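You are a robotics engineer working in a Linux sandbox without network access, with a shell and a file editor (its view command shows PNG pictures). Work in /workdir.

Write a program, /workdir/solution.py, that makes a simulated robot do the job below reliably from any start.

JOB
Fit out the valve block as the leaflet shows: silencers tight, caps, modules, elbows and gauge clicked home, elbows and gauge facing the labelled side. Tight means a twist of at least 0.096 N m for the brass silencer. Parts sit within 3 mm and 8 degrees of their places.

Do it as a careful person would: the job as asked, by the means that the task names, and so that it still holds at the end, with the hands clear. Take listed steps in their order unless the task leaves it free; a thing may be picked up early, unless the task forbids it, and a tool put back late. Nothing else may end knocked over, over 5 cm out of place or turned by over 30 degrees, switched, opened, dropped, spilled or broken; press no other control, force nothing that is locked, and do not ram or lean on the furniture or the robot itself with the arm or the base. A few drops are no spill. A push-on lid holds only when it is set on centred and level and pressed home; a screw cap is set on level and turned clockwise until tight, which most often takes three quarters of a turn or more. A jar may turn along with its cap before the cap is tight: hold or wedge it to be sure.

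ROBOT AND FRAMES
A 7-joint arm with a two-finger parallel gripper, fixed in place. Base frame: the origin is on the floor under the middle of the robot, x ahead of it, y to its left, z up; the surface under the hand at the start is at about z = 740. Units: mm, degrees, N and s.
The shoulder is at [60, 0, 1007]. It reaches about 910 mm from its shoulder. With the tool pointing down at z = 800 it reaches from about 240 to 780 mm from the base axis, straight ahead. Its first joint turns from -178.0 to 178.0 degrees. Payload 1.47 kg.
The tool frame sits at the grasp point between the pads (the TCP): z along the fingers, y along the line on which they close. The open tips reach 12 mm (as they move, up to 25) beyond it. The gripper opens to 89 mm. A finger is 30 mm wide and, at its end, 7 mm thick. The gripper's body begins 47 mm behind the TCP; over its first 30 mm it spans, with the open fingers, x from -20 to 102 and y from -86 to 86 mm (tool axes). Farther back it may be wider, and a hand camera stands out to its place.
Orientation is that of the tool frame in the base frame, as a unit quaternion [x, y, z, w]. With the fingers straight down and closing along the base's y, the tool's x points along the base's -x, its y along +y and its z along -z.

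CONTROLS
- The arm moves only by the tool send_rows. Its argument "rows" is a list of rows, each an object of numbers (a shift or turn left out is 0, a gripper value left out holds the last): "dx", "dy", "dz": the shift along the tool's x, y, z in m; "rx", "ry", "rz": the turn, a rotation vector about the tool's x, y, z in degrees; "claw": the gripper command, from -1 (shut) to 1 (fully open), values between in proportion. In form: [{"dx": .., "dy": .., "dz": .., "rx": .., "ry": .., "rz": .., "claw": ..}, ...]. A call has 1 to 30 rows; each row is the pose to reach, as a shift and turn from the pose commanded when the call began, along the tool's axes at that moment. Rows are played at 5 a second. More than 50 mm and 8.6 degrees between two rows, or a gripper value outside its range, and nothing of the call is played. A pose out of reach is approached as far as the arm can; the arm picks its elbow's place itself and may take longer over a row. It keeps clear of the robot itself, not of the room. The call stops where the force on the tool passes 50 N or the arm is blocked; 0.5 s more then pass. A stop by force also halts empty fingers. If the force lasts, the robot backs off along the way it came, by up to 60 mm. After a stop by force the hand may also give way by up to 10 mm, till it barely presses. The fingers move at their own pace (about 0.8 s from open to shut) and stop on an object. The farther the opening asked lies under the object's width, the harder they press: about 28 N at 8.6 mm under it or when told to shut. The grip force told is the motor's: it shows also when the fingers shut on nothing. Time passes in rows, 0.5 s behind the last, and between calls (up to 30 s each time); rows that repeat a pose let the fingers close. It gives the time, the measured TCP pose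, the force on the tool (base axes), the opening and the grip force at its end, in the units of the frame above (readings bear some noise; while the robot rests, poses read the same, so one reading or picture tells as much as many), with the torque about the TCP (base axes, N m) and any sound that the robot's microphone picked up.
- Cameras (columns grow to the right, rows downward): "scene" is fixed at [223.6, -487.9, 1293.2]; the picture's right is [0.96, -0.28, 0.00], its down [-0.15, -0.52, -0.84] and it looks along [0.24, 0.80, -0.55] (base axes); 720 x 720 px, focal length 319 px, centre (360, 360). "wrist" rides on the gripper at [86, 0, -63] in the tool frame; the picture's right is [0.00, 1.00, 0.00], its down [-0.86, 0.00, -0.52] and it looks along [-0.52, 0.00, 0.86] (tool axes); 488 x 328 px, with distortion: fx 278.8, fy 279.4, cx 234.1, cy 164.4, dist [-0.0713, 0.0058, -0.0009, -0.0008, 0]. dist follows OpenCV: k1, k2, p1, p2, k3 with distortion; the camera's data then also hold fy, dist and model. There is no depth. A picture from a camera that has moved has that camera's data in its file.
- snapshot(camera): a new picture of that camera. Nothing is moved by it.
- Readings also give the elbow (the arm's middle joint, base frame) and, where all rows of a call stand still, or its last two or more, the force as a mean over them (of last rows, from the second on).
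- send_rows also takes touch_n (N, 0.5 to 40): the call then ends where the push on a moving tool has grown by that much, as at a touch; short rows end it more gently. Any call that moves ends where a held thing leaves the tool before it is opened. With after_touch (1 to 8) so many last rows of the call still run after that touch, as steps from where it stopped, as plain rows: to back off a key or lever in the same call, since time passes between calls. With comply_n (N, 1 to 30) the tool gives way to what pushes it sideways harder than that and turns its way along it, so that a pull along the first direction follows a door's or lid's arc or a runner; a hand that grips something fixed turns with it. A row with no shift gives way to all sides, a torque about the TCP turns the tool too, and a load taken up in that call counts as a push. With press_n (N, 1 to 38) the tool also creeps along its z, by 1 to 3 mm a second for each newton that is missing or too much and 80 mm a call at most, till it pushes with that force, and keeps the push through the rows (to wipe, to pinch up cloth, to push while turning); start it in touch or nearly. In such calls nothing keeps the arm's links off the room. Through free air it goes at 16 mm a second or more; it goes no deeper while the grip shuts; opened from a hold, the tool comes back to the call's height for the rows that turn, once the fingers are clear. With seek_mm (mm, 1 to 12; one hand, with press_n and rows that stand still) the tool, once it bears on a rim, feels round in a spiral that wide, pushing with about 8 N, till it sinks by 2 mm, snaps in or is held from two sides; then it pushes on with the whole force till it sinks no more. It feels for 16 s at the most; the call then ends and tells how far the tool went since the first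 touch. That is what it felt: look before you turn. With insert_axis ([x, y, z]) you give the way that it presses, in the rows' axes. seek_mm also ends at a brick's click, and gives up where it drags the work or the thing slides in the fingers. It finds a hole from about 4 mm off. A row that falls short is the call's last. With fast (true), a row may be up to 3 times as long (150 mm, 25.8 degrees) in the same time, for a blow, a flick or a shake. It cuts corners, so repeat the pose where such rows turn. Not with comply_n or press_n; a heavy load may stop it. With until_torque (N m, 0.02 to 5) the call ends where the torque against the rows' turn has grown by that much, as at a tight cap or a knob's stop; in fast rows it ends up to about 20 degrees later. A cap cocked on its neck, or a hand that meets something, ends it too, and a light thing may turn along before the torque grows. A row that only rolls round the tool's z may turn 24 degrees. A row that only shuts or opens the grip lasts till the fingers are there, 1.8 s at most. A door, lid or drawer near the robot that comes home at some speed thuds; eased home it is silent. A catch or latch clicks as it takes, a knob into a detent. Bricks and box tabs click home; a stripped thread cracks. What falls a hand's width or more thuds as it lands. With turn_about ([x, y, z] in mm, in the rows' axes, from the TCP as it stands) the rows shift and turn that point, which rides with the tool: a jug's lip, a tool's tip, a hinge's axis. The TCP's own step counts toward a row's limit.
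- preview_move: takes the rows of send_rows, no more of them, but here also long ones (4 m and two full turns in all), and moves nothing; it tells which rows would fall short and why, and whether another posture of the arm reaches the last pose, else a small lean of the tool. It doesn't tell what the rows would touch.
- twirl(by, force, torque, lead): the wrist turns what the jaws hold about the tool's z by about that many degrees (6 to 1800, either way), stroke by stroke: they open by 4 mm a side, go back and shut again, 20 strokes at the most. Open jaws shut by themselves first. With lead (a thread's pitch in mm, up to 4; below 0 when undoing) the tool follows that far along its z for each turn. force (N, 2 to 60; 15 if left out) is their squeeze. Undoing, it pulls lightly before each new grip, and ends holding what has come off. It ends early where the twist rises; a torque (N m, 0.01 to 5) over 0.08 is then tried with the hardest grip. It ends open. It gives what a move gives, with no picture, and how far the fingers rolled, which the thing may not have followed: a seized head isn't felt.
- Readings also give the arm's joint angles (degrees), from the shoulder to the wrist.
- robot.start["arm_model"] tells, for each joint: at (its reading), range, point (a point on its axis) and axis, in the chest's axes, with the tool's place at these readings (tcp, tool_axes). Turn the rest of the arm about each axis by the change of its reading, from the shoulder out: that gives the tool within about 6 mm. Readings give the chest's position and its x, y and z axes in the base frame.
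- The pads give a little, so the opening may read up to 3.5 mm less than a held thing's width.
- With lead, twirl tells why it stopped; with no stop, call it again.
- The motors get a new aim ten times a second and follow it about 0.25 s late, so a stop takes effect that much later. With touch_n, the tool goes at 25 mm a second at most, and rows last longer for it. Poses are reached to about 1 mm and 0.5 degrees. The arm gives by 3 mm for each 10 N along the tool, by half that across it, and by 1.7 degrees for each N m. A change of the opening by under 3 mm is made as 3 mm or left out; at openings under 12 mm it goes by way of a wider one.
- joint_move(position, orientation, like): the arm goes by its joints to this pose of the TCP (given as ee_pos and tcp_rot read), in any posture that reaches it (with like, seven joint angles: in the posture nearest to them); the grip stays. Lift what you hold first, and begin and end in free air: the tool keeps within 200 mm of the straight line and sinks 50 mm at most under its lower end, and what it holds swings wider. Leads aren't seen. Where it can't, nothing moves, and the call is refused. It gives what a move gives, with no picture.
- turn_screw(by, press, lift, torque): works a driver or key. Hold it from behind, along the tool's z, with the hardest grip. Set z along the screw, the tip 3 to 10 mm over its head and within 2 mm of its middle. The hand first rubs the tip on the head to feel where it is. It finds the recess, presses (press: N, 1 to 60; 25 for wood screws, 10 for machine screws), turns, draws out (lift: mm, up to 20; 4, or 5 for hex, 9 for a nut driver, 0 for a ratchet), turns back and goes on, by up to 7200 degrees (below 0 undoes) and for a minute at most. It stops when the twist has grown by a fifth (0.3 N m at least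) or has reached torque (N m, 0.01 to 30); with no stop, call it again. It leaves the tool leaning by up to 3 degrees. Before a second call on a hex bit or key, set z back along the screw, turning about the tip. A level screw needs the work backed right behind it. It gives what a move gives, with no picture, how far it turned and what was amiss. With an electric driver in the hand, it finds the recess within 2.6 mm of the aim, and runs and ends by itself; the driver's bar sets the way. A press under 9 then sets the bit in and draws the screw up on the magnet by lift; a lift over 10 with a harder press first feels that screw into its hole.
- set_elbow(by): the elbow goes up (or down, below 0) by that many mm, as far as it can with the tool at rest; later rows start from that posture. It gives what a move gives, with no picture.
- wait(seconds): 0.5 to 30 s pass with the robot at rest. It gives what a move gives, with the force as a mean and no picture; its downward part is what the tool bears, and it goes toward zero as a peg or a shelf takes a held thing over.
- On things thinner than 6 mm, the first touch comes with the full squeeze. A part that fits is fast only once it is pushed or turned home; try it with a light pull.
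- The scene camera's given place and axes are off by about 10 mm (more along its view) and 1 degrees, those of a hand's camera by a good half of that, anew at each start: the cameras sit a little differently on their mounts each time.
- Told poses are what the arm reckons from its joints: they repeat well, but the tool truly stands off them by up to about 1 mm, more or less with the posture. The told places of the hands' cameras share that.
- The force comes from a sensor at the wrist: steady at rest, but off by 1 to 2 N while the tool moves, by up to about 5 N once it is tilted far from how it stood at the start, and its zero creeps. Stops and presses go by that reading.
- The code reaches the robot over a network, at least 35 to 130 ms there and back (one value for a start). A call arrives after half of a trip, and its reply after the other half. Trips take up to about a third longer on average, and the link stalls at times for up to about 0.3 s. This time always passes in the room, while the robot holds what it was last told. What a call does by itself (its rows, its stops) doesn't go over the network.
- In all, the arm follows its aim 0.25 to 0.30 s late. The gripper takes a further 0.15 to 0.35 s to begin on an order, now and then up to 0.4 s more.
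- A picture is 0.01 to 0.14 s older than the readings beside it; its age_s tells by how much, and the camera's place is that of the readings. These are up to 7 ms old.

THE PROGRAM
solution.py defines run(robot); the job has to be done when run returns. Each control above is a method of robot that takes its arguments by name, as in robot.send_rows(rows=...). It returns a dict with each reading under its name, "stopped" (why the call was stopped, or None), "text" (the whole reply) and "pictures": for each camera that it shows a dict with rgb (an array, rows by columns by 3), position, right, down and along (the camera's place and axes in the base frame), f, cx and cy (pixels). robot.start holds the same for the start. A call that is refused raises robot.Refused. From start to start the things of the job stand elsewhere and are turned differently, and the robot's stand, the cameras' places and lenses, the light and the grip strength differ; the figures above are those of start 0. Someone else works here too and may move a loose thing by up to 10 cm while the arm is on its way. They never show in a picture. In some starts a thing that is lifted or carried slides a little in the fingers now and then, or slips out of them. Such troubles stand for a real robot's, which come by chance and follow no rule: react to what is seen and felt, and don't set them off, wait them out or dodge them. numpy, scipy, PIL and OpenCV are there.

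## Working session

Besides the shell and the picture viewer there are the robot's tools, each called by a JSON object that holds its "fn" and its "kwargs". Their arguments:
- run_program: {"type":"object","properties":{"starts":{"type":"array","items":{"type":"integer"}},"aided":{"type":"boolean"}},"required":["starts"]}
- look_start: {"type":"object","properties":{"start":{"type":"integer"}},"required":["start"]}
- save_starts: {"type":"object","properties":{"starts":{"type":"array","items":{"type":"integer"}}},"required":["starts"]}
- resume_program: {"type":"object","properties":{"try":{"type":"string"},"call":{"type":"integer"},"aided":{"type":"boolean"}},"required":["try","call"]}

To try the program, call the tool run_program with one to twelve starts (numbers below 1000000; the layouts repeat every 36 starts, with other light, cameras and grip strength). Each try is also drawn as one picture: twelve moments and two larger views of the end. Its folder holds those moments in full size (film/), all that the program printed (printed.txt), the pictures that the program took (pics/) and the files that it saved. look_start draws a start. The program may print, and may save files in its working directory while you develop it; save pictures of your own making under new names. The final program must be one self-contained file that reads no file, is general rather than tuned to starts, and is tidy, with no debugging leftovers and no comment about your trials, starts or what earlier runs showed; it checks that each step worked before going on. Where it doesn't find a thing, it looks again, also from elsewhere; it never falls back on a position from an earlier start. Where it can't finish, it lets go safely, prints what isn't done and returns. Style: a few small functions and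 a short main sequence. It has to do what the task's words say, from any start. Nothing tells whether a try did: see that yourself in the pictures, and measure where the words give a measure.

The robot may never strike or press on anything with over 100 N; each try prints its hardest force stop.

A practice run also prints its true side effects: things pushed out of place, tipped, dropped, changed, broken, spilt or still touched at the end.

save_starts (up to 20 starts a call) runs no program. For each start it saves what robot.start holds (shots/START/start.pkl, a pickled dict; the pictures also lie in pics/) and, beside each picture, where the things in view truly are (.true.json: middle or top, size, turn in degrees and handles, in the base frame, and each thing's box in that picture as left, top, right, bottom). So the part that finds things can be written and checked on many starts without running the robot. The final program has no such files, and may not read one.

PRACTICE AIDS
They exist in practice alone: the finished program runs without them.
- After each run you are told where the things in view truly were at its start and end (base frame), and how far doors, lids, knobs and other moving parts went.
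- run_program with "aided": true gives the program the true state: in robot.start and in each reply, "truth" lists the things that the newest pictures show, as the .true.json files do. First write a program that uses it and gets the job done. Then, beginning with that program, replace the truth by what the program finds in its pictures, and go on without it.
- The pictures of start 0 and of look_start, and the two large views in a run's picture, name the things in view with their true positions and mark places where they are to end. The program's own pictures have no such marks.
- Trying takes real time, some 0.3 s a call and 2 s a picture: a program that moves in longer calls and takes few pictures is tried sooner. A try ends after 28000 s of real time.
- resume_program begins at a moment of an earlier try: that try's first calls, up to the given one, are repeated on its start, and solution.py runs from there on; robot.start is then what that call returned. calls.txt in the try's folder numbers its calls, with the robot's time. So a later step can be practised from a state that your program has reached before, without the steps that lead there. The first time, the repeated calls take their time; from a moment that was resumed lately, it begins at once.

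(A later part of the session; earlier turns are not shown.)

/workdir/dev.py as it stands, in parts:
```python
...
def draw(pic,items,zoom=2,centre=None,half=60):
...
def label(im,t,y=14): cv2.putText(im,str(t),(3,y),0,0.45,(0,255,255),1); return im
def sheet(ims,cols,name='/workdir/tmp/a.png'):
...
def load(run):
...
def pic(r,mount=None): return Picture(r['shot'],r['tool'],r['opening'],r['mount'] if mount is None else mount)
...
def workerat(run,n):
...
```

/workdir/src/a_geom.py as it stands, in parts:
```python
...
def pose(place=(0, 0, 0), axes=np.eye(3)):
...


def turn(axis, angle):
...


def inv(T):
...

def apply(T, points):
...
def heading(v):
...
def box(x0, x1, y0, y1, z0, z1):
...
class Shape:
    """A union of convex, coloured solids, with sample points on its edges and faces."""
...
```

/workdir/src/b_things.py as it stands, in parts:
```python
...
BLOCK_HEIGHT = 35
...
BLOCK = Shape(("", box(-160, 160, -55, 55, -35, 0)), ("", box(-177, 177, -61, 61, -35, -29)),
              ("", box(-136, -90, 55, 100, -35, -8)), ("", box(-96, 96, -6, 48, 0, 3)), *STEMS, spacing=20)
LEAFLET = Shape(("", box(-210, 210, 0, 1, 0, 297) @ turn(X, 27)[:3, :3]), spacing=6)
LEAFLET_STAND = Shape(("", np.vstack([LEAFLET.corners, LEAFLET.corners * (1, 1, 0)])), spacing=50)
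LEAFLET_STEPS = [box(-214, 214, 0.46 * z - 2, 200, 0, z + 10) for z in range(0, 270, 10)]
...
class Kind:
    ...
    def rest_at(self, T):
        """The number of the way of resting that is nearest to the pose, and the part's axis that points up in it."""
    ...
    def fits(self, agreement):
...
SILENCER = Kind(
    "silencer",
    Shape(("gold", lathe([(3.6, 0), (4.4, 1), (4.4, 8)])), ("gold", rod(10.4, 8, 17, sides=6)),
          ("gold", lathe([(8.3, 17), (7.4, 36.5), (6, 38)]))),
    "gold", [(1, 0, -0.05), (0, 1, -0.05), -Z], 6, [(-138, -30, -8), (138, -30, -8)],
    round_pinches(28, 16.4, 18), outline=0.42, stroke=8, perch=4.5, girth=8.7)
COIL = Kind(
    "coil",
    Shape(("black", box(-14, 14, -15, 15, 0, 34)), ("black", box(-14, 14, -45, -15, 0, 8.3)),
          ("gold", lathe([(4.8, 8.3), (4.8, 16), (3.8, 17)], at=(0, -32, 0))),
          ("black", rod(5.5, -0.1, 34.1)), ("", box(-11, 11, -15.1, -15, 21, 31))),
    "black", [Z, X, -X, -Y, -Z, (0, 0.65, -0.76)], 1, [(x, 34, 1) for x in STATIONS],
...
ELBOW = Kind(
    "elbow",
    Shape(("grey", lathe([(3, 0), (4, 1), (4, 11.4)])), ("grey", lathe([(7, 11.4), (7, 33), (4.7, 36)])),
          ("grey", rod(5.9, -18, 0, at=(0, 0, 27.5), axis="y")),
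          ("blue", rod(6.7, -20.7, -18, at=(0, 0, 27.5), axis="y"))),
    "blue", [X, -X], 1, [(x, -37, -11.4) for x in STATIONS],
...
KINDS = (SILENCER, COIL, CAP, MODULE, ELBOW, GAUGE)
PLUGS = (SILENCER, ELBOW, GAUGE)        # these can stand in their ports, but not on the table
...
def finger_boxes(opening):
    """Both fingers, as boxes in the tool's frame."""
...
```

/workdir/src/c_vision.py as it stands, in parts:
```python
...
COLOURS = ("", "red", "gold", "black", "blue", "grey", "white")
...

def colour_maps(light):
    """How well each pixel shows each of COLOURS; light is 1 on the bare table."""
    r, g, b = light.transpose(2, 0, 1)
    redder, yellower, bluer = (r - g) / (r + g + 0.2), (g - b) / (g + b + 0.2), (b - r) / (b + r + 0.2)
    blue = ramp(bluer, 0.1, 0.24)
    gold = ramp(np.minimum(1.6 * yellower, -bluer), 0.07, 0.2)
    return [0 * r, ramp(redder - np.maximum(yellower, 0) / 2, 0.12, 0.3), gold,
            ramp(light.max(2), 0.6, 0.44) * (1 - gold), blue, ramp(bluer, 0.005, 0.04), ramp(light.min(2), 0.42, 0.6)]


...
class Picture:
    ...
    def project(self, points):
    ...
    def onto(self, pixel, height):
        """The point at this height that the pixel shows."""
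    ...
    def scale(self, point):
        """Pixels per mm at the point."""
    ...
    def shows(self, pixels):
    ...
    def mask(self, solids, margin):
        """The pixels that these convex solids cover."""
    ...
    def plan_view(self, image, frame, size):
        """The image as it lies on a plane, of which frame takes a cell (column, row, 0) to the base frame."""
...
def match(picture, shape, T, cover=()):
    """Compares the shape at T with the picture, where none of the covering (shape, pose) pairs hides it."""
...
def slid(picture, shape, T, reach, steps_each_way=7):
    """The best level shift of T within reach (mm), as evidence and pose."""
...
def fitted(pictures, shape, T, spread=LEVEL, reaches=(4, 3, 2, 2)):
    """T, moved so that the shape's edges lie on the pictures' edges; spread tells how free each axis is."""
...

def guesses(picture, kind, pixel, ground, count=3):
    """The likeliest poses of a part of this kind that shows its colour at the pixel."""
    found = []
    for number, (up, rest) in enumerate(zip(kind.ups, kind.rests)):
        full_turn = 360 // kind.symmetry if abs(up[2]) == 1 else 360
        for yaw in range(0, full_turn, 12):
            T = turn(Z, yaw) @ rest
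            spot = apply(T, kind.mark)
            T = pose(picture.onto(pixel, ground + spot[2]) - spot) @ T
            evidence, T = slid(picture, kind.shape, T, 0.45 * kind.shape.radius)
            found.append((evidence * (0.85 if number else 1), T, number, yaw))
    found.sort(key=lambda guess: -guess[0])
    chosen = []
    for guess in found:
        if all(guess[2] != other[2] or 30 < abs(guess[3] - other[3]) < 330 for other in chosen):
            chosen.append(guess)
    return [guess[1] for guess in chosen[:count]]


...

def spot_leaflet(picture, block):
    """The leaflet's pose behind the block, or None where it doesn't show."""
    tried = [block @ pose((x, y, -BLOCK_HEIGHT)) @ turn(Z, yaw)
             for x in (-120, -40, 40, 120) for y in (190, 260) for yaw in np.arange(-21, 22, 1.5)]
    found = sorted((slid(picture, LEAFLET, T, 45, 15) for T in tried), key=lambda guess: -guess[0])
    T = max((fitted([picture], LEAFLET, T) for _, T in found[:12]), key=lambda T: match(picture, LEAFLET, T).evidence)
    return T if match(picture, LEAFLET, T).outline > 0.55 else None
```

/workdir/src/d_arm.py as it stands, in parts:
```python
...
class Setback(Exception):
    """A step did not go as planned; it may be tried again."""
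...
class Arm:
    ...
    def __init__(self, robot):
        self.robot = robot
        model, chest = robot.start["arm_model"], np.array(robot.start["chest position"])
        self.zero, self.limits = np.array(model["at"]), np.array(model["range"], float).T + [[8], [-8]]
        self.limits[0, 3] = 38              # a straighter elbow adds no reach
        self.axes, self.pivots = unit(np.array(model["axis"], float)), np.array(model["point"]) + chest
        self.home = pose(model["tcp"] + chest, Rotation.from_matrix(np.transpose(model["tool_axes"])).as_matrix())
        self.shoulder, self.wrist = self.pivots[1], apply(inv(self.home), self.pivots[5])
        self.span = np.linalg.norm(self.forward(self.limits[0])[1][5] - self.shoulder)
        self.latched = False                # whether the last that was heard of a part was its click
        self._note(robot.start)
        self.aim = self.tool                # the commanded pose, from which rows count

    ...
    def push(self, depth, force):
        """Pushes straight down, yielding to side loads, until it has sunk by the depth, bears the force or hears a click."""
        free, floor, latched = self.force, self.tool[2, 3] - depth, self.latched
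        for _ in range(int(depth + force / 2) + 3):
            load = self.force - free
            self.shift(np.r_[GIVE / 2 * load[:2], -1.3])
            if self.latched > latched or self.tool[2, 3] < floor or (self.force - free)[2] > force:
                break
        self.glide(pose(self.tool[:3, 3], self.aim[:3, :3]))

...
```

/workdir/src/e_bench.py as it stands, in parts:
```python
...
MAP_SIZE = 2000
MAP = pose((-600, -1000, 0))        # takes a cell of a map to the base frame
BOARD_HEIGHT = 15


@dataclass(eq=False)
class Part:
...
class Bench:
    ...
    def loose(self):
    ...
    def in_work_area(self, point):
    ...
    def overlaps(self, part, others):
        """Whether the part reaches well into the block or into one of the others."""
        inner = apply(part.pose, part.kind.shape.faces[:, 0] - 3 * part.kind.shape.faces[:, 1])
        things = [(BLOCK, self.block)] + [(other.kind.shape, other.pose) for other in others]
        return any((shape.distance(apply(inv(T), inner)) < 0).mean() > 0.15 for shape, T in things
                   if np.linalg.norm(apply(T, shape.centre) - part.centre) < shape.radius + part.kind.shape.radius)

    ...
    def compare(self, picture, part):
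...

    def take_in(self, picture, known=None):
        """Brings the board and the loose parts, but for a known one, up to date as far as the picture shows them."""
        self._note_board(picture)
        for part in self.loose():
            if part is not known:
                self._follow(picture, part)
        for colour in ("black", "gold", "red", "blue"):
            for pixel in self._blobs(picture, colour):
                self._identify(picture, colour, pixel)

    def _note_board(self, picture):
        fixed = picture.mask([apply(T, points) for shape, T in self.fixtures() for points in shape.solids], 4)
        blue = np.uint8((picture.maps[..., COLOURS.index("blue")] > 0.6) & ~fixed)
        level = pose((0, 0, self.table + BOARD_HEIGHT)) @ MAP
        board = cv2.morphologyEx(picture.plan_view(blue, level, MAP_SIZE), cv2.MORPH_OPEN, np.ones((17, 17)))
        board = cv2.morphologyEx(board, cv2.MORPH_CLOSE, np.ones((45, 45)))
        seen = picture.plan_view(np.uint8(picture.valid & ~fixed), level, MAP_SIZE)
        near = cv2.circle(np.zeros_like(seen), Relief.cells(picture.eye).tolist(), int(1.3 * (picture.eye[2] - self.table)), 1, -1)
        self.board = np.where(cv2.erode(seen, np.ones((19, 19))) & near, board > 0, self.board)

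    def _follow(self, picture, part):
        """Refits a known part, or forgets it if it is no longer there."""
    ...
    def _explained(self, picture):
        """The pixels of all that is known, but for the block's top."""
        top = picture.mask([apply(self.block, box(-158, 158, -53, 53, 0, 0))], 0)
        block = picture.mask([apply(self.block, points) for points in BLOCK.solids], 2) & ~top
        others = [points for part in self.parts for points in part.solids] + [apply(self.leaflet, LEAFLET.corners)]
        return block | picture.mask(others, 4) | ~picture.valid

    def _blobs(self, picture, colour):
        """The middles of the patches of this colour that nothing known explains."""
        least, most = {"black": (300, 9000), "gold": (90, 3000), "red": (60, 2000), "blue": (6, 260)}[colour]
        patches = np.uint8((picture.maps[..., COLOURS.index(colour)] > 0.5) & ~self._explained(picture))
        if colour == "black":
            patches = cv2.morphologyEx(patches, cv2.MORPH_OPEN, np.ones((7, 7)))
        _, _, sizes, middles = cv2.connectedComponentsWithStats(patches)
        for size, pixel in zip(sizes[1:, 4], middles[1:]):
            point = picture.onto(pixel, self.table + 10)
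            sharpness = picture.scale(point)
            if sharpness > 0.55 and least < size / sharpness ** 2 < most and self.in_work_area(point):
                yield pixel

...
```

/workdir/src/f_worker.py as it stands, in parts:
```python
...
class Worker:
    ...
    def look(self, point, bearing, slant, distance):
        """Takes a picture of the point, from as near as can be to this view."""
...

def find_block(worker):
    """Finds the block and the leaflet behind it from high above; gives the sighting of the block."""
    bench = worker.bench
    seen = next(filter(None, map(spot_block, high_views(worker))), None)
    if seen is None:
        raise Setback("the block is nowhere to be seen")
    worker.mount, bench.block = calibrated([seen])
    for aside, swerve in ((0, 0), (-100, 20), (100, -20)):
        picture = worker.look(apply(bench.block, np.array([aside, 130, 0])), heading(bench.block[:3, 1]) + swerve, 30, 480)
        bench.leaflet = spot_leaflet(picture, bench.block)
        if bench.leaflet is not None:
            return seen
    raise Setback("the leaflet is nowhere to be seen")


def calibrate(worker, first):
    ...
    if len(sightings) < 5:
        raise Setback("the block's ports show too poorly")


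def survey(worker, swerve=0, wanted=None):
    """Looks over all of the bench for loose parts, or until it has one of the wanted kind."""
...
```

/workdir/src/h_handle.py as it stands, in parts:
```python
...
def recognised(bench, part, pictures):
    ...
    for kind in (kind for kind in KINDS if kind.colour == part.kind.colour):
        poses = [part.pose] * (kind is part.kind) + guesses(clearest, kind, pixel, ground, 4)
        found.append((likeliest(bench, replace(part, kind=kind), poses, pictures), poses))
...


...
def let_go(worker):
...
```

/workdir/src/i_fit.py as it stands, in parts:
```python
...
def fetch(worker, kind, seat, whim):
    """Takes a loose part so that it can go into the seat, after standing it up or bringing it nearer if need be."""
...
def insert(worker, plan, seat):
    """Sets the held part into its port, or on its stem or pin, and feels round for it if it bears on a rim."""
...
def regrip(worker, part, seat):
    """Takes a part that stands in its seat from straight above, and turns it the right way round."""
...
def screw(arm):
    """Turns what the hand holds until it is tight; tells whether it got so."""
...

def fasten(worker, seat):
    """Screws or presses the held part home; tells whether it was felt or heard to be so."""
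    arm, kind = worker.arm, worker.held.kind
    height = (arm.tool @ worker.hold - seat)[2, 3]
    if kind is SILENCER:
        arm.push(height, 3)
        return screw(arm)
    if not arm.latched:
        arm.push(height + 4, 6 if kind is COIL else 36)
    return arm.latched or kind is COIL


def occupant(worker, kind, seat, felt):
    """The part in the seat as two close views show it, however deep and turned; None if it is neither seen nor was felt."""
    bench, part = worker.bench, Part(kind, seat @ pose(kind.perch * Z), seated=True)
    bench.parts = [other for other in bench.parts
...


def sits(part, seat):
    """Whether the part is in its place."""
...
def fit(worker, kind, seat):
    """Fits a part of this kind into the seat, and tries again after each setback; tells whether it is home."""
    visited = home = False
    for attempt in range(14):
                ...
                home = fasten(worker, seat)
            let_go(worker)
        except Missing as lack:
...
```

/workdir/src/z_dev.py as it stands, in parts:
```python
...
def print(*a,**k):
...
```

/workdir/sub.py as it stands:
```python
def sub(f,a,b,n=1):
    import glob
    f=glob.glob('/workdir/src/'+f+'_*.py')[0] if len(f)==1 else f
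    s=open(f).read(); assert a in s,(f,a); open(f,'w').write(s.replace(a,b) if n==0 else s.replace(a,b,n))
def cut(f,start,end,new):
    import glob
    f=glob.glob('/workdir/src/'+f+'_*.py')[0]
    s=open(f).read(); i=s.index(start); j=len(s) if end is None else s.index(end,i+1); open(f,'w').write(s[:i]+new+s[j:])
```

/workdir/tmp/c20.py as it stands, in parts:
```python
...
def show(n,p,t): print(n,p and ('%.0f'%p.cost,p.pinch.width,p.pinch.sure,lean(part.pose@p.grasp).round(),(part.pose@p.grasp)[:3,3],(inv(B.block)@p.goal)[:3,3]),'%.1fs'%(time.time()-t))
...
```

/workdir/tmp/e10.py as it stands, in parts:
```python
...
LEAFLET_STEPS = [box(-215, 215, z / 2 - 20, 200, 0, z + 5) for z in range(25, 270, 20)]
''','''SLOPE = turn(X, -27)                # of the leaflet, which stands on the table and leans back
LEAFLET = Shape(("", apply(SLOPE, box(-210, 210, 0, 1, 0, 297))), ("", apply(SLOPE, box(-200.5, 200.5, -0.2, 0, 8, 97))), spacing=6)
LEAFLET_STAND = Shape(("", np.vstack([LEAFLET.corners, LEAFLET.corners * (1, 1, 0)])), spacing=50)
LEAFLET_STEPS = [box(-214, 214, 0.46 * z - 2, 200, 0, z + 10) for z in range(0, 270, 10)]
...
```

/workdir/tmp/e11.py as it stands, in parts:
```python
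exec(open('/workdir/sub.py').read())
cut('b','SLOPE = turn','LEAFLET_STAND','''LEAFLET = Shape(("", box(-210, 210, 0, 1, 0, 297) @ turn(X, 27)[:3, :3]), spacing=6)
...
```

View /workdir/tmp/a.png

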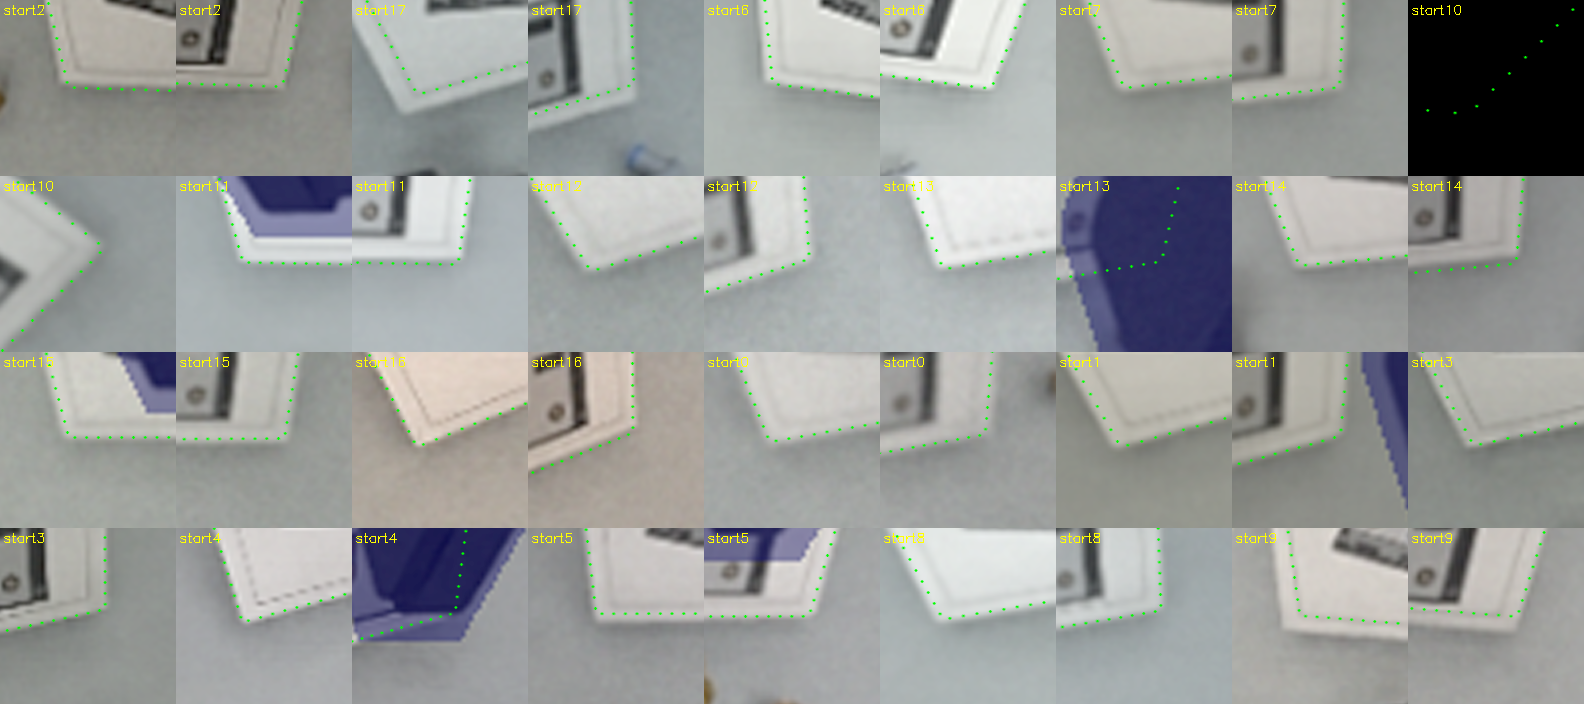

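```bash
cd /workdir && cat > tmp/e12.py <<'EOF'
exec(open('/workdir/sub.py').read())
cut('b','LEAFLET = Shape','LEAFLET_STAND','''SLOPE = turn(X, -27)                # of the leaflet, which stands on the table and leans back
LEAFLET = Shape(("", apply(SLOPE, box(-210, 210, 0, 1, 0, 297))), spacing=6)
''')
cut('c','def spot_leaflet',None,'''def spot_leaflet(picture, block):
    """The leaflet's pose behind the block, or None where it doesn't show."""
    tried = [block @ pose((x, y, -BLOCK_HEIGHT)) @ turn(Z, yaw)
             for x in (-120, -40, 40, 120) for y in (190, 260) for yaw in np.arange(-21, 22, 1.5)]
    found = sorted((slid(picture, LEAFLET, T, 45, 15) for T in tried), key=lambda guess: -guess[0])
    T = max((fitted([picture], LEAFLET, T) for _, T in found[:12]), key=lambda T: match(picture, LEAFLET, T).evidence)
    return T if match(picture, LEAFLET, T).outline > 0.55 else None


def paper_step(picture, leaflet):
    """How much brighter it is just inside the leaflet's foot and sides than just outside them."""
    rim = np.vstack([np.linspace((-200, 0, 0), (200, 0, 0), 40)] + [np.linspace((x, 0, 10), (x, 0, 200), 20) for x in (-210, 210)])
    inward = np.repeat([Z, X, -X], (40, 20, 20), axis=0)
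    inside, outside = (picture.project(apply(leaflet @ SLOPE, rim + by * inward)) for by in (3.5, -3.5))
    shown = picture.shows(inside) & picture.shows(outside)
    inner, outer = (picture.tone[tuple(np.rint(pixels[shown]).astype(int).T[::-1])].mean(1) for pixels in (inside, outside))
    return np.clip(inner - outer, -0.08, 0.08).sum()


def refitted_leaflet(pictures, guess):
    """The leaflet's pose by the paper's own edge, not by the frame that is printed on it."""
    tried = [fitted(pictures, LEAFLET, guess @ pose((x, y, 0))) for x in range(-18, 19, 6) for y in range(-18, 19, 6)]
    return max(tried, key=lambda T: sum(paper_step(picture, T) for picture in pictures))
''')
sub('f','''        raise Setback("the block's ports show too poorly")
''','''        raise Setback("the block's ports show too poorly")
    pictures = [picture for picture, _, _ in sightings] + [view_leaflet(worker, 0, 0)]
    bench.leaflet = refitted_leaflet(pictures, pose((bench.table - bench.leaflet[2, 3]) * Z) @ bench.leaflet)
''')
sub('f','''        picture = worker.look(apply(bench.block, np.array([aside, 130, 0])), heading(bench.block[:3, 1]) + swerve, 30, 480)
        bench.leaflet = spot_leaflet(picture, bench.block)
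''','''        bench.leaflet = spot_leaflet(view_leaflet(worker, aside, swerve), bench.block)
''')
sub('f','''def find_block(worker):''','''def view_leaflet(worker, aside, swerve):
    block = worker.bench.block
    return worker.look(apply(block, np.array([aside, 130, 0])), heading(block[:3, 1]) + swerve, 30, 480)


def find_block(worker):''')
EOF
python3 tmp/e12.py; cat > tmp/c23.py <<'EOF'
exec(open('/workdir/dev.py').read())
ims=[]
for run in ['015_start2','018_start17','018_start6','018_start7','018_start10','018_start11','018_start12','018_start13','018_start14','018_start15','018_start16','015_start0','015_start1','015_start3','015_start4','015_start5','015_start8','015_start9']:
    L=load(run); last=L[-1]
    ps=[pic(r,last['mount']) for r in L[:12] if 'calibrate' in r['where']]
    p0=[pic(r,last['mount']) for r in L[:12] if 'find_block' in r['where']][-1]
    T0=last['leaflet']; t=time.time()
    T=refitted_leaflet(ps,T0); T2=refitted_leaflet(ps+[p0],T0)
    f=lambda T:np.r_[(inv(T0)@T)[:3,3],heading((inv(T0)@T)[:3,0])].round(1)
    print(run,len(ps),f(T),f(T2),'%.0fs'%(time.time()-t))
    for x in (-200,200): ims.append(label(draw(p0,[(LEAFLET,T)],4,apply(T,np.array([x,0,0.])),22),run[4:]))
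sheet(ims,9)
EOF
python3 tmp/c23.py
```

```text
015_start2 8 [ 3.1 -3.2  0.  -0.5] [ 0.8 -3.5  0.  -0.3] 4s
018_start17 8 [-2.5  4.8  0.  -0.3] [0.3 4.2 0.  0. ] 4s
018_start6 8 [-7.1 -5.   0.   0.5] [-8.  -5.   0.   0.5] 4s
018_start7 8 [ 4.6  8.2  0.  -0.1] [ 4.4  7.4  0.  -0. ] 4s
018_start10 8 [12.6  6.   0.  -0.3] [ 4.3  5.5  0.  -0.2] 4s
018_start11 8 [-7.1 13.8  0.  -1.7] [-6.7 10.3  0.  -0.3] 4s
018_start12 8 [-1.8  3.3  0.  -0.4] [-4.1  3.3  0.  -0.4] 5s
018_start13 8 [-0.7 -1.3  0.  -0. ] [-3.1 -1.3  0.  -0.1] 5s
018_start14 8 [-14.9  -2.1   0.    1.3] [-15.   -2.1   0.    1.3] 5s
018_start15 8 [-7.8  7.2  0.  -0.5] [-6.   7.1  0.  -0.4] 5s
018_start16 8 [-4.3 -3.6  0.   1.1] [-4.2 -3.6  0.   1.1] 5s
015_start0 8 [16.5 -4.5  0.   0.2] [-8.7 -3.9  0.  -0. ] 4s
015_start1 8 [-4.6 -3.1  0.  -0.2] [-6.8 -3.1  0.  -0.2] 4s
015_start3 8 [ 0.5 -6.1  0.   0.1] [ 0.4 -6.1  0.   0.1] 4s
015_start4 8 [-5.4  2.1  0.   0.4] [-3.5  2.   0.   0.4] 4s
015_start5 8 [ 3.4  7.4  0.  -0.3] [3.8 1.7 0.  0.8] 4s
015_start8 8 [ 5.   2.6  0.  -0.3] [ 5.6  2.1  0.  -0.1] 4s
015_start9 8 [ 1.1 -6.7  0.  -0.1] [ 0.5 -6.8  0.  -0.1] 4s
```

View /workdir/tmp/a.png

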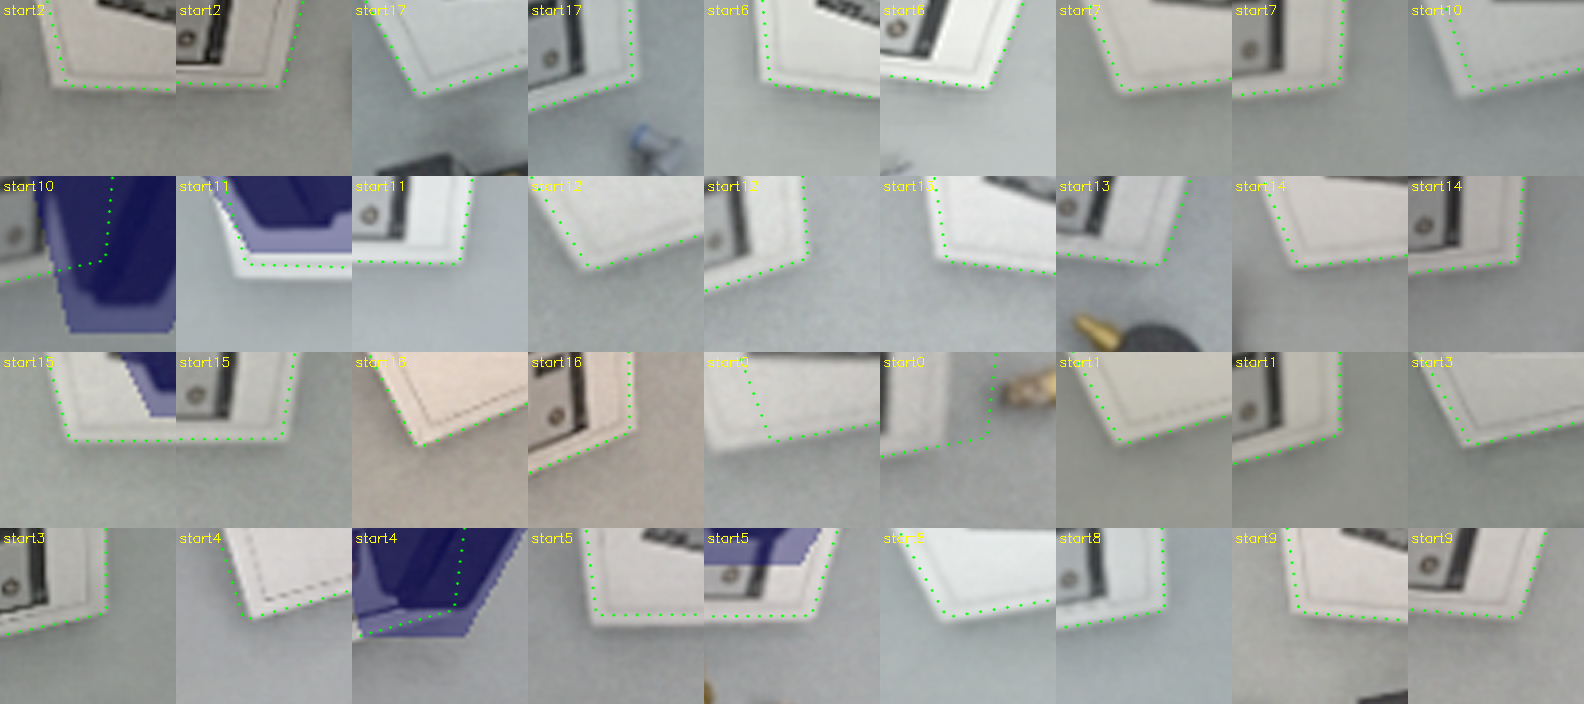

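```bash
cd /workdir && cat > tmp/e13.py <<'EOF'
exec(open('/workdir/sub.py').read())
sub('c','''    return max(tried, key=lambda T: sum(paper_step(picture, T) for picture in pictures))
''','''    steps = np.array([sum(paper_step(picture, T) for picture in pictures) for T in tried])
    return max(itertools.compress(tried, steps >= steps.max() - 0.2 * abs(steps.max())),
               key=lambda T: sum(match(picture, LEAFLET, T).evidence for picture in pictures))
''')
EOF
python3 tmp/e13.py; sed -i 's/T=refitted_leaflet(ps,T0); T2=refitted_leaflet(ps+\[p0\],T0)/T=T2=refitted_leaflet(ps+[p0],T0)/' tmp/c23.py; python3 tmp/c23.py | cut -c1-50
```

```text
015_start2 8 [-0.3 -3.5  0.  -0.3] [-0.3 -3.5  0. 
018_start17 8 [-0.6  4.1  0.  -0. ] [-0.6  4.1  0.
018_start6 8 [-8.  -5.   0.   0.5] [-8.  -5.   0. 
018_start7 8 [4.5 8.6 0.  0.1] [4.5 8.6 0.  0.1] 2
018_start10 8 [ 4.5  5.5  0.  -0.1] [ 4.5  5.5  0.
018_start11 8 [-8.2  7.6  0.  -0.8] [-8.2  7.6  0.
018_start12 8 [-2.7  3.5  0.  -0.4] [-2.7  3.5  0.
018_start13 8 [-2.2 -1.4  0.  -0.1] [-2.2 -1.4  0.
018_start14 8 [-15.8  -2.9   0.    0.9] [-15.8  -2
018_start15 8 [-6.3  7.   0.  -0.4] [-6.3  7.   0.
018_start16 8 [-4.2 -3.6  0.   1.1] [-4.2 -3.6  0.
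015_start0 8 [-10.7  -3.8   0.   -0. ] [-10.7  -3.
015_start1 8 [-5.  -3.2  0.  -0.2] [-5.  -3.2  0. 
015_start3 8 [-0.  -6.2  0.   0. ] [-0.  -6.2  0. 
015_start4 8 [-2.4  2.   0.   0.4] [-2.4  2.   0. 
015_start5 8 [ 1.6  4.1  0.  -0.4] [ 1.6  4.1  0. 
015_start8 8 [ 5.5  2.9  0.  -0.3] [ 5.5  2.9  0. 
015_start9 8 [ 0.5 -6.8  0.  -0.1] [ 0.5 -6.8  0. 
```

View /workdir/tmp/a.png

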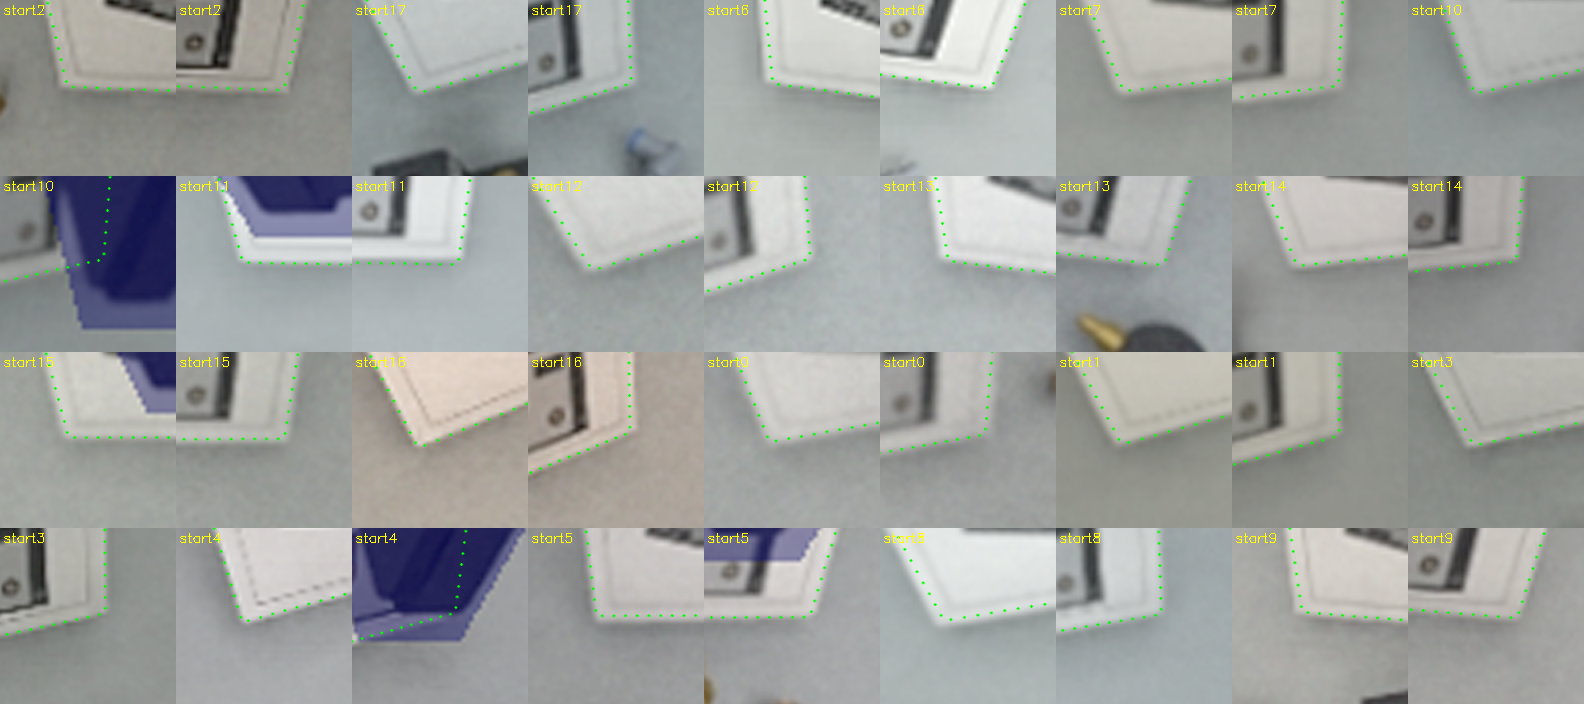

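```bash
cd /workdir && grep -c "heard: pop\|heard.*pop" runs/01[5-8]*/trace.txt | grep -v ":0"; grep -n -B5 -A5 "pop" runs/018_start7/trace.txt | cut -c1-260
```

```text
runs/018_start7/trace.txt:1
1129-2361.2 p166 shift send_rows {'n': 1, 'last': [0.1, -0.5, 1.3, 0.0, 0.0, 0.0]} [446.6, -132.8, 808.1] F [-4.3, 0.6, 16.2] T [0.22, 0.0, 0.05] w 27.5 27.7  
1130-2362.0 p166 shift send_rows {'n': 1, 'last': [0.1, -0.5, 1.3, 0.0, 0.0, 0.0]} [446.6, -132.9, 808.1] F [-5.4, 1.1, 18.7] T [0.21, 0.0, 0.06] w 27.5 28.0  
1131-2362.9 p166 shift send_rows {'n': 1, 'last': [0.2, -0.7, 1.3, 0.0, 0.0, 0.0]} [446.5, -132.9, 808.0] F [-4.5, 1.4, 19.8] T [0.27, -0.02, 0.06] w 27.5 28.0  
1132-2363.7 p166 shift send_rows {'n': 1, 'last': [0.2, -0.6, 1.3, 0.0, 0.0, 0.0]} [446.4, -132.8, 808.0] F [-5.1, 0.3, 21.9] T [0.2, -0.04, 0.05] w 27.5 27.6  
1133-2364.6 p166 shift send_rows {'n': 1, 'last': [0.1, -0.7, 1.3, 0.0, 0.0, 0.0]} [446.0, -132.5, 807.2] F [-4.3, 1.1, 23.9] T [0.28, 0.01, 0.09] w 27.5 27.9  ['heard: snap']
1134:2365.5 p166 push send_rows {'n': 1, 'last': [-1.3, 4.0, -12.0, 0.0, 0.0, 0.0]} [446.0, -132.4, 807.2] F [-0.4, -0.1, 0.6] T [0.07, -0.06, 0.02] w 27.2 27.5  ['heard: pop']
1135-2366.7 p166 let_go send_rows {'n': 1, 'last': [-0.2]} [446.0, -132.4, 807.2] F [-0.1, -0.3, 0.3] T [0.06, -0.02, 0.01] w 35.2 0.0  ['heard: snap']
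1136-2368.0 p166 shift send_rows {'n': 3, 'last': [0.0, 0.0, -35.0, 0.0, 0.0, 0.0]} [445.8, -133.0, 842.8] F [-0.5, -0.1, 0.1] T [0.04, -0.08, 0.02] w 35.2 0.0  
1137-2369.1 p166 travel send_rows {'n': 2, 'last': [0.0, 0.0, -17.4, 0.0, 0.0, 0.0]} [446.3, -133.0, 859.9] F [-0.5, 0.1, 0.1] T [0.02, -0.1, 0.02] w 35.2 0.0  
1138-2370.8 p166 travel joint_move {'dq': [1, 0, -2, 0, 0, 0, 0]} [435.4, -114.2, 865.5] F [-0.2, -0.3, 0.3] T [0.08, -0.04, 0.02] w 35.2 0.2  
1139-2371.9 p166 occupant wait {'seconds': 0.5} [435.6, -114.4, 865.7] F [-0.2, -0.4, 0.2] T [0.08, -0.04, 0.02] w 35.2 0.1  
```

```bash
cd /workdir && grep -n -B3 -A4 "pop" runs/018_start7/events.txt | cut -c1-200; for s in 6 7 10; do grep -h -B1 "heard: snap" runs/018_start$s/trace.txt | grep -v '^--' | sed -E 's/.*\} \[[-0-9.]+, [-0-9.]+, ([0-9.]+)\] F \[[-0-9.]+, [-0-9.]+, ([-0-9.]+)\].*/\1 \2/' | paste - - | awk '{printf "%.1f/%.0f>%.0f  ",$1-$3,$2,$4} END{print ""}'; done; grep -h "push" runs/018_start7/events.txt | cut -c1-120 | tail -14
```

```text
234-2351 p166 hover cost 1 w27.7 open 42 sure 1 lean 0 0 goal [ 26.  -37.  -11.4] [-0.  0. -0.]
235-2355 p166 grasp [ 26.  -37.1 -10.1] [ -0.2   0.  -15.9] w27.5
236-2365 p166 ['heard: snap']
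237:2366 p166 ['heard: pop']
238-2366 p166 push [ 5.5 36. ] False [ 26.1 -37.3 -11.4] [-0.2  0.  -0.1] w27.2
239-2367 p166 ['heard: snap']
240-2381 p168 occupant [ 0.15 -0.09  0.44] [ 0.4 -0.2  0.2]
241-2390 p168 hover cost 3 w27.7 open 36 sure 1 lean 0 0 goal [ 26.  -37.  -11.4] [ 0. -0. -0.]
1.0/10>12  0.9/9>10  1.0/9>11  0.2/7>10  3.4/14>8  1.8/8>10  3.8/14>9  3.8/14>10  0.8/23>26  0.8/24>23  0.8/23>26  0.9/21>23  1.1/18>19  
1.0/9>8  0.8/8>10  0.6/8>9  1.0/8>10  3.3/14>8  3.6/14>9  3.4/15>10  4.2/14>10  1.1/24>26  0.7/22>23  0.8/22>24  0.0/1>0  1.0/23>25  0.8/19>18  
0.7/6>6  1.0/8>10  0.7/7>9  0.8/8>9  3.9/13>9  3.9/14>10  3.5/14>11  3.7/13>10  1.3/21>21  0.9/21>22  0.7/22>22  0.6/22>23  0.9/16>18  
1755 p125 push [2 9] False [25.8  2.7 15.4] [-0.1 -0.1  0.3] w20.1
1763 p125 push [ 9.4 36. ] True [26.   2.7 11. ] [-0.1 -0.1  0.4] w20.1
1832 p131 push [2 5] True [-260.5   10.7  -32.7] [-0.1 -0.1 90. ] w20.1
1893 p135 push [2 9] False [78.2  2.7 15.6] [ 0.2 -0.  -0.2] w20.1
1899 p135 push [2 9] False [78.2  2.7 15.6] [ 0.2 -0.  -0.2] w20.1
1907 p135 push [ 9.6 36. ] True [78.3  2.7 11. ] [ 0.3 -0.  -0.2] w20.1
1986 p140 push [2 5] True [  61.5 -146.3  -27.8] [110.5 -29.7 110.4] w41.7
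2039 p144 push [2 9] False [-78.  -37.   -2.2] [-0.1 -0.1  0. ] w27.5
2086 p146 push [ 5.9 36. ] True [-78.2 -36.9 -11.1] [-0.1  0.1  0.1] w27.5
2165 p152 push [2 5] True [ 79.8 127.1 -27.7] [-23.7 -87.9 -23.7] w27.5
2252 p158 push [ 5.7 36. ] True [-25.8 -36.7 -10.8] [-0.1  0.   0.1] w27.5
2366 p166 push [ 5.5 36. ] False [ 26.1 -37.3 -11.4] [-0.2  0.  -0.1] w27.2
2512 p176 push [ 5.7 36. ] True [ 78.4 -36.8 -11.1] [-0.  -0.2 -0.7] w27.2
2627 p184 push [ 4.7 36. ] True [134.6  32.4 -12. ] [0.2 0.2 0.3] w40.0
```

```bash
cd /workdir && cat > tmp/e14.py <<'EOF'
exec(open('/workdir/sub.py').read())
sub('d','''bears the force or hears a click."""
        free, floor, latched = self.force, self.tool[2, 3] - depth, self.latched
''','''bears the force or is past a click."""
        free, floor, latched, past = self.force, self.tool[2, 3] - depth, self.latched, 0
''')
sub('d','''            if self.latched > latched or self.tool''','''            past += self.latched > latched
            if past > 2 or self.tool''')
sub('d','''# whether the last that was heard of a part was its click''','''# whether the part that is being fitted was last heard or felt to be home''')
cut('i','def fasten','def occupant','''def fasten(worker, seat):
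    """Screws, lays or presses the held part home."""
    arm, kind = worker.arm, worker.held.kind
    height = (arm.tool @ worker.hold - seat)[2, 3]
    if kind is SILENCER:
        arm.push(height, 3)
        arm.latched = screw(arm)
    elif kind is COIL:
        arm.push(height + 4, 6)
        arm.latched = True
    elif not arm.latched:
        arm.push(height + 4, 36)


''')
cut('i','    visited = home = False','            let_go(worker)','''    arm, visited = worker.arm, False
    for attempt in range(14):
        try:
            part = occupant(worker, kind, seat, arm.latched) if visited else None
            if part and arm.latched and sits(part, seat):
                return True
            if part:
                regrip(worker, part, seat)
            else:
                visited = False
                plan = fetch(worker, kind, seat, whim=3 * attempt)
                visited, arm.latched = True, False
                insert(worker, plan, seat)
            if part or kind not in PLUGS:
                fasten(worker, seat)
''')
# leaflet foot, generic search
sub('b','''LEAFLET_STAND =''','''LEAFLET_PRINT = apply(SLOPE, box(-215, 215, 0, 1, 12, 302))
LEAFLET_STAND =''')
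sub('e','''        others = [points for part in self.parts for points in part.solids] + [apply(self.leaflet, LEAFLET.corners)]
        return block | picture.mask(others, 4) | ~picture.valid
''','''        parts = picture.mask([points for part in self.parts for points in part.solids], 4)
        return block | parts | picture.mask([apply(self.leaflet, LEAFLET_PRINT)], 0) | ~picture.valid
''')
sub('e','''reaches well into the block or into one of the others."""''','''reaches well into the block, the leaflet or one of the others."""''')
sub('e','''things = [(BLOCK, self.block)] + [(other.kind.shape, other.pose) for other in others]''','''things = [(BLOCK, self.block), (LEAFLET_STAND, self.leaflet)] + [(other.kind.shape, other.pose) for other in others]''')
cut('e','    def take_in','    def _note_board','''    def take_in(self, picture, known=None):
        """Brings the board and the loose parts, but for a known one, up to date as far as the picture shows them."""
        self._note_board(picture)
        for part in self.loose():
            if part is not known:
                self._follow(picture, part)
        for colour, (least, most) in PATCH_AREAS.items():
            patches = np.uint8((picture.maps[..., COLOURS.index(colour)] > 0.5) & ~self._explained(picture))
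            for pixel in self._middles(picture, opened(patches, 7) if colour == "black" else patches, least, most):
                self._identify(picture, pixel, [(kind, kind.mark) for kind in KINDS if kind.colour == colour], 0.8)

    def rummage(self, picture, kind):
        """Tries a part of this kind on all that stands out and is not explained, whatever its colour."""
        odd = np.abs(np.log((picture.rgb + 10.0) / (cv2.medianBlur(picture.rgb, 75) + 10.0))).max(2) > 0.13
        patches = cv2.morphologyEx(np.uint8(odd & ~self._explained(picture)), cv2.MORPH_CLOSE, np.ones((3, 3)))
        for pixel in self._middles(picture, opened(patches, 5), 70, 5000):
            self._identify(picture, pixel, [(kind, kind.shape.centre)], 0.45)

''')
cut('e','    def _blobs',None,'''    def _middles(self, picture, patches, least, most):
        """The middles of the patches whose area, in mm squared, lies between these."""
        _, _, sizes, middles = cv2.connectedComponentsWithStats(patches)
        for size, pixel in zip(sizes[1:, 4], middles[1:]):
            point = picture.onto(pixel, self.table + 10)
            sharpness = picture.scale(point)
            if sharpness > 0.55 and least < size / sharpness ** 2 < most and self.in_work_area(point):
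                yield pixel

    def _identify(self, picture, pixel, suspects, visible):
        """Adds the part that best explains a patch, if enough of it shows; suspects are pairs of a kind and its point there."""
        ground = self.ground(picture, pixel)
        found = [Part(kind, fitted([picture], kind.shape, T)) for kind, point in suspects
                 for T in guesses(picture, kind, point, pixel, ground)]
        found = [(self.compare(picture, part), part) for part in found if not self.overlaps(part, self.parts)]
        found = [(agreement.evidence * (0.85 if part.kind.rest_at(part.pose)[0] else 1), agreement, part) for agreement, part in found]
        _, agreement, part = max(found, key=lambda entry: entry[0], default=(0, None, None))
        if part and part.kind.fits(agreement) and agreement.visible > visible:
            part.sharpness = picture.scale(part.centre)
            self.parts.append(part)
''')
sub('e','''BOARD_HEIGHT = 15
''','''BOARD_HEIGHT = 15
PATCH_AREAS = {"black": (300, 9000), "gold": (90, 3000), "red": (60, 2000), "blue": (6, 260)}
''')
sub('e','''        board = cv2.morphologyEx(picture.plan_view(blue, level, MAP_SIZE), cv2.MORPH_OPEN, np.ones((17, 17)))
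        board = cv2.morphologyEx(board, cv2.MORPH_CLOSE, np.ones((45, 45)))
''','''        board = closed(opened(picture.plan_view(blue, level, MAP_SIZE), 17), 45)
''')
sub('e','''cv2.morphologyEx(np.uint8(odd & ~self._explained(picture)), cv2.MORPH_CLOSE, np.ones((3, 3)))''','''closed(np.uint8(odd & ~self._explained(picture)), 3)''')
sub('c','''def colour_maps(light):''','''def opened(mask, size):
    return cv2.morphologyEx(mask, cv2.MORPH_OPEN, np.ones((size, size)))


def closed(mask, size):
    return cv2.morphologyEx(mask, cv2.MORPH_CLOSE, np.ones((size, size)))


def colour_maps(light):''')
sub('c','''def guesses(picture, kind, pixel, ground, count=3):
    """The likeliest poses of a part of this kind that shows its colour at the pixel."""''','''def guesses(picture, kind, point, pixel, ground, count=3):
    """The likeliest poses of a part of this kind that has this point of it near the pixel."""''')
sub('c','spot = apply(T, kind.mark)','spot = apply(T, point)')
sub('h','guesses(clearest, kind, pixel, ground, 4)','guesses(clearest, kind, kind.mark, pixel, ground, 4)')
EOF
python3 tmp/e14.py; grep -n "survey\|look_around\|PRINT" runs/018_start17/events.txt | tail -9; cat > tmp/c24.py <<'EOF'
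exec(open('/workdir/dev.py').read())
run='018_start17'; L=load(run)
idx=[n for n,r in enumerate(L) if 'survey' in r['where'] and n>30]; print(idx[0],idx[-1])
w,L=workerat(run,idx[0]); B=w.bench
ps=[pic(r,w.mount) for r in L[:12] if 'calibrate' in r['where'] or 'find_block' in r['where']]; B.leaflet=refitted_leaflet(ps,B.leaflet)
base=list(B.parts); ims=[]
for mode in ('take','rum'):
  for n in idx[:24]:
    B.parts=list(base); p=pic(L[n]); t=time.time()
    B.take_in(p) if mode=='take' else B.rummage(p,ELBOW)
    new=[q for q in B.parts if q not in base]
    if new: print(mode,n,[(q.kind.name,apply(inv(B.leaflet),q.centre).round(),B.compare(p,q)) for q in new],'%.1fs'%(time.time()-t))
    for q in new: ims.append(label(draw(p,[(q.kind.shape,q.pose)],3,q.centre,36),mode+str(n)))
sheet(ims[:14],7)
EOF
python3 tmp/c24.py | sed 's/np.float64//g; s/\([0-9]\.[0-9][0-9]\)[0-9]*/\1/g'
```

```text
228:2095 p152 PRINT Trying again: the arm was stopped on its way: the held thing left the tool; the commanded pose is now the measured one.
229:2117 p154 look_around [0, 0, 0, 0, 1, 1]
251:2372 p178 survey [0, 0, 0, 0, 0, 1]
252:2456 p190 survey [0, 0, 0, 0, 0, 1]
253:2525 p202 survey [0, 0, 0, 0, 0, 2]
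254:2583 p214 survey [0, 0, 0, 0, 0, 4]
255:2583 p214 PRINT Giving up: no loose elbow is to be seen.
257:2583 p214 PRINT Stopping: the elbow could not be fitted.
258:2594 p215 PRINT Not fitted: elbow, gauge
166 213
take 178 [('gauge', array([-384., -238.,   16.]), Match(evidence=(687.19), colour=(0.99), outline=(0.61), visible=(0.88)))] 0.9s
take 179 [('gauge', array([-154., -195.,   16.]), Match(evidence=(758.53), colour=(0.96), outline=(0.56), visible=(0.91)))] 1.9s
take 184 [('elbow', array([-98.,  -9.,   7.]), Match(evidence=(175.66), colour=(0.65), outline=(0.51), visible=(0.99)))] 1.9s
rum 169 [('elbow', array([ 594., -291.,    7.]), Match(evidence=(109.55), colour=(0.64), outline=(0.52), visible=(0.58)))] 0.5s
rum 175 [('elbow', array([-101.,  -12.,    7.]), Match(evidence=(63.32), colour=(0.64), outline=(0.44), visible=(0.99)))] 1.2s
rum 176 [('elbow', array([245., 108.,   7.]), Match(evidence=(86.95), colour=(0.63), outline=(0.55), visible=(0.45)))] 1.6s
rum 179 [('elbow', array([-146., -188.,    7.]), Match(evidence=(-15.81), colour=(0.67), outline=(0.40), visible=(0.75)))] 0.8s
rum 182 [('elbow', array([ 270., -286.,   22.]), Match(evidence=(53.66), colour=(0.69), outline=(0.43), visible=(0.99)))] 0.8s
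rum 183 [('elbow', array([  42., -278.,   42.]), Match(evidence=(113.29), colour=(0.81), outline=(0.51), visible=(0.52)))] 1.9s
rum 187 [('elbow', array([ -69., -170.,   42.]), Match(evidence=(51.91), colour=(0.65), outline=(0.42), visible=(0.94)))] 1.4s
rum 188 [('elbow', array([ 280., -196.,   22.]), Match(evidence=(68.66), colour=(0.88), outline=(0.40), visible=(0.67)))] 2.1s
```

View /workdir/tmp/a.png

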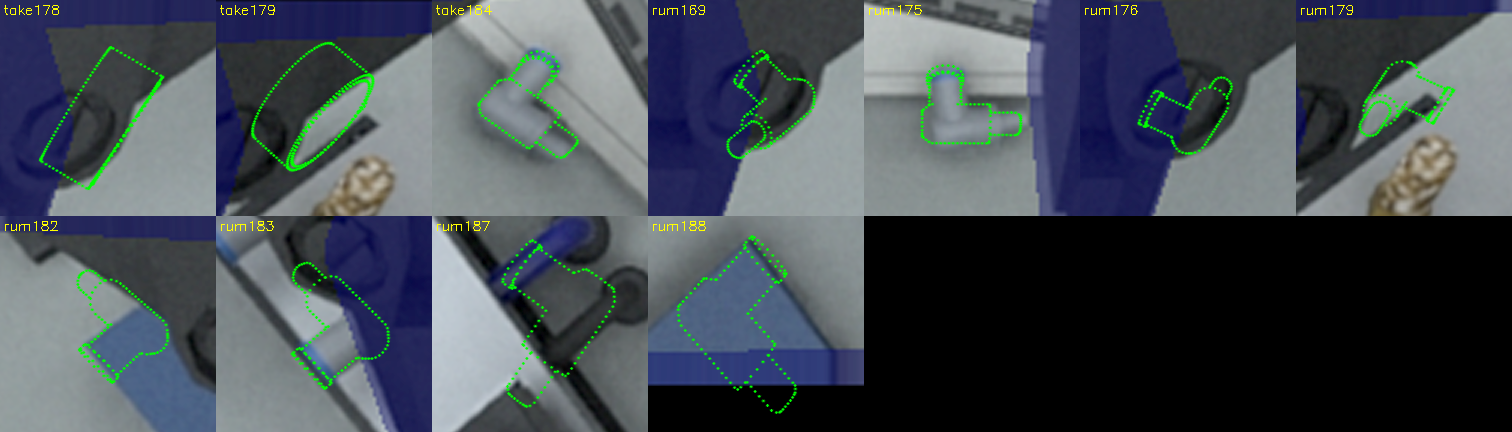

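```bash
cd /workdir && cat > tmp/c25.py <<'EOF'
exec(open('/workdir/dev.py').read())
L=load('018_start17'); ims=[]; seen=set()
L2=load('018_start12')
for r in L+L2:
    o=round(r['opening']/9)
    if o in seen or r['held']: continue
    seen.add(o); p=pic(r); im=draw(p,[],0.9)
    m=p.mask([apply(p.tool,b) for b in finger_boxes(r['opening'])[4:]],1)
    m=cv2.resize(np.uint8(m),im.shape[1::-1])[::-1,::-1].copy()
    cv2.drawContours(im,cv2.findContours(m,cv2.RETR_LIST,cv2.CHAIN_APPROX_SIMPLE)[0],-1,(0,255,0),1)
    ims.append((r['opening'],label(im,r['opening'])))
sheet([i for _,i in sorted(ims,key=lambda e:e[0])],3)
EOF
python3 tmp/c25.py
```

```text
(no output)
```

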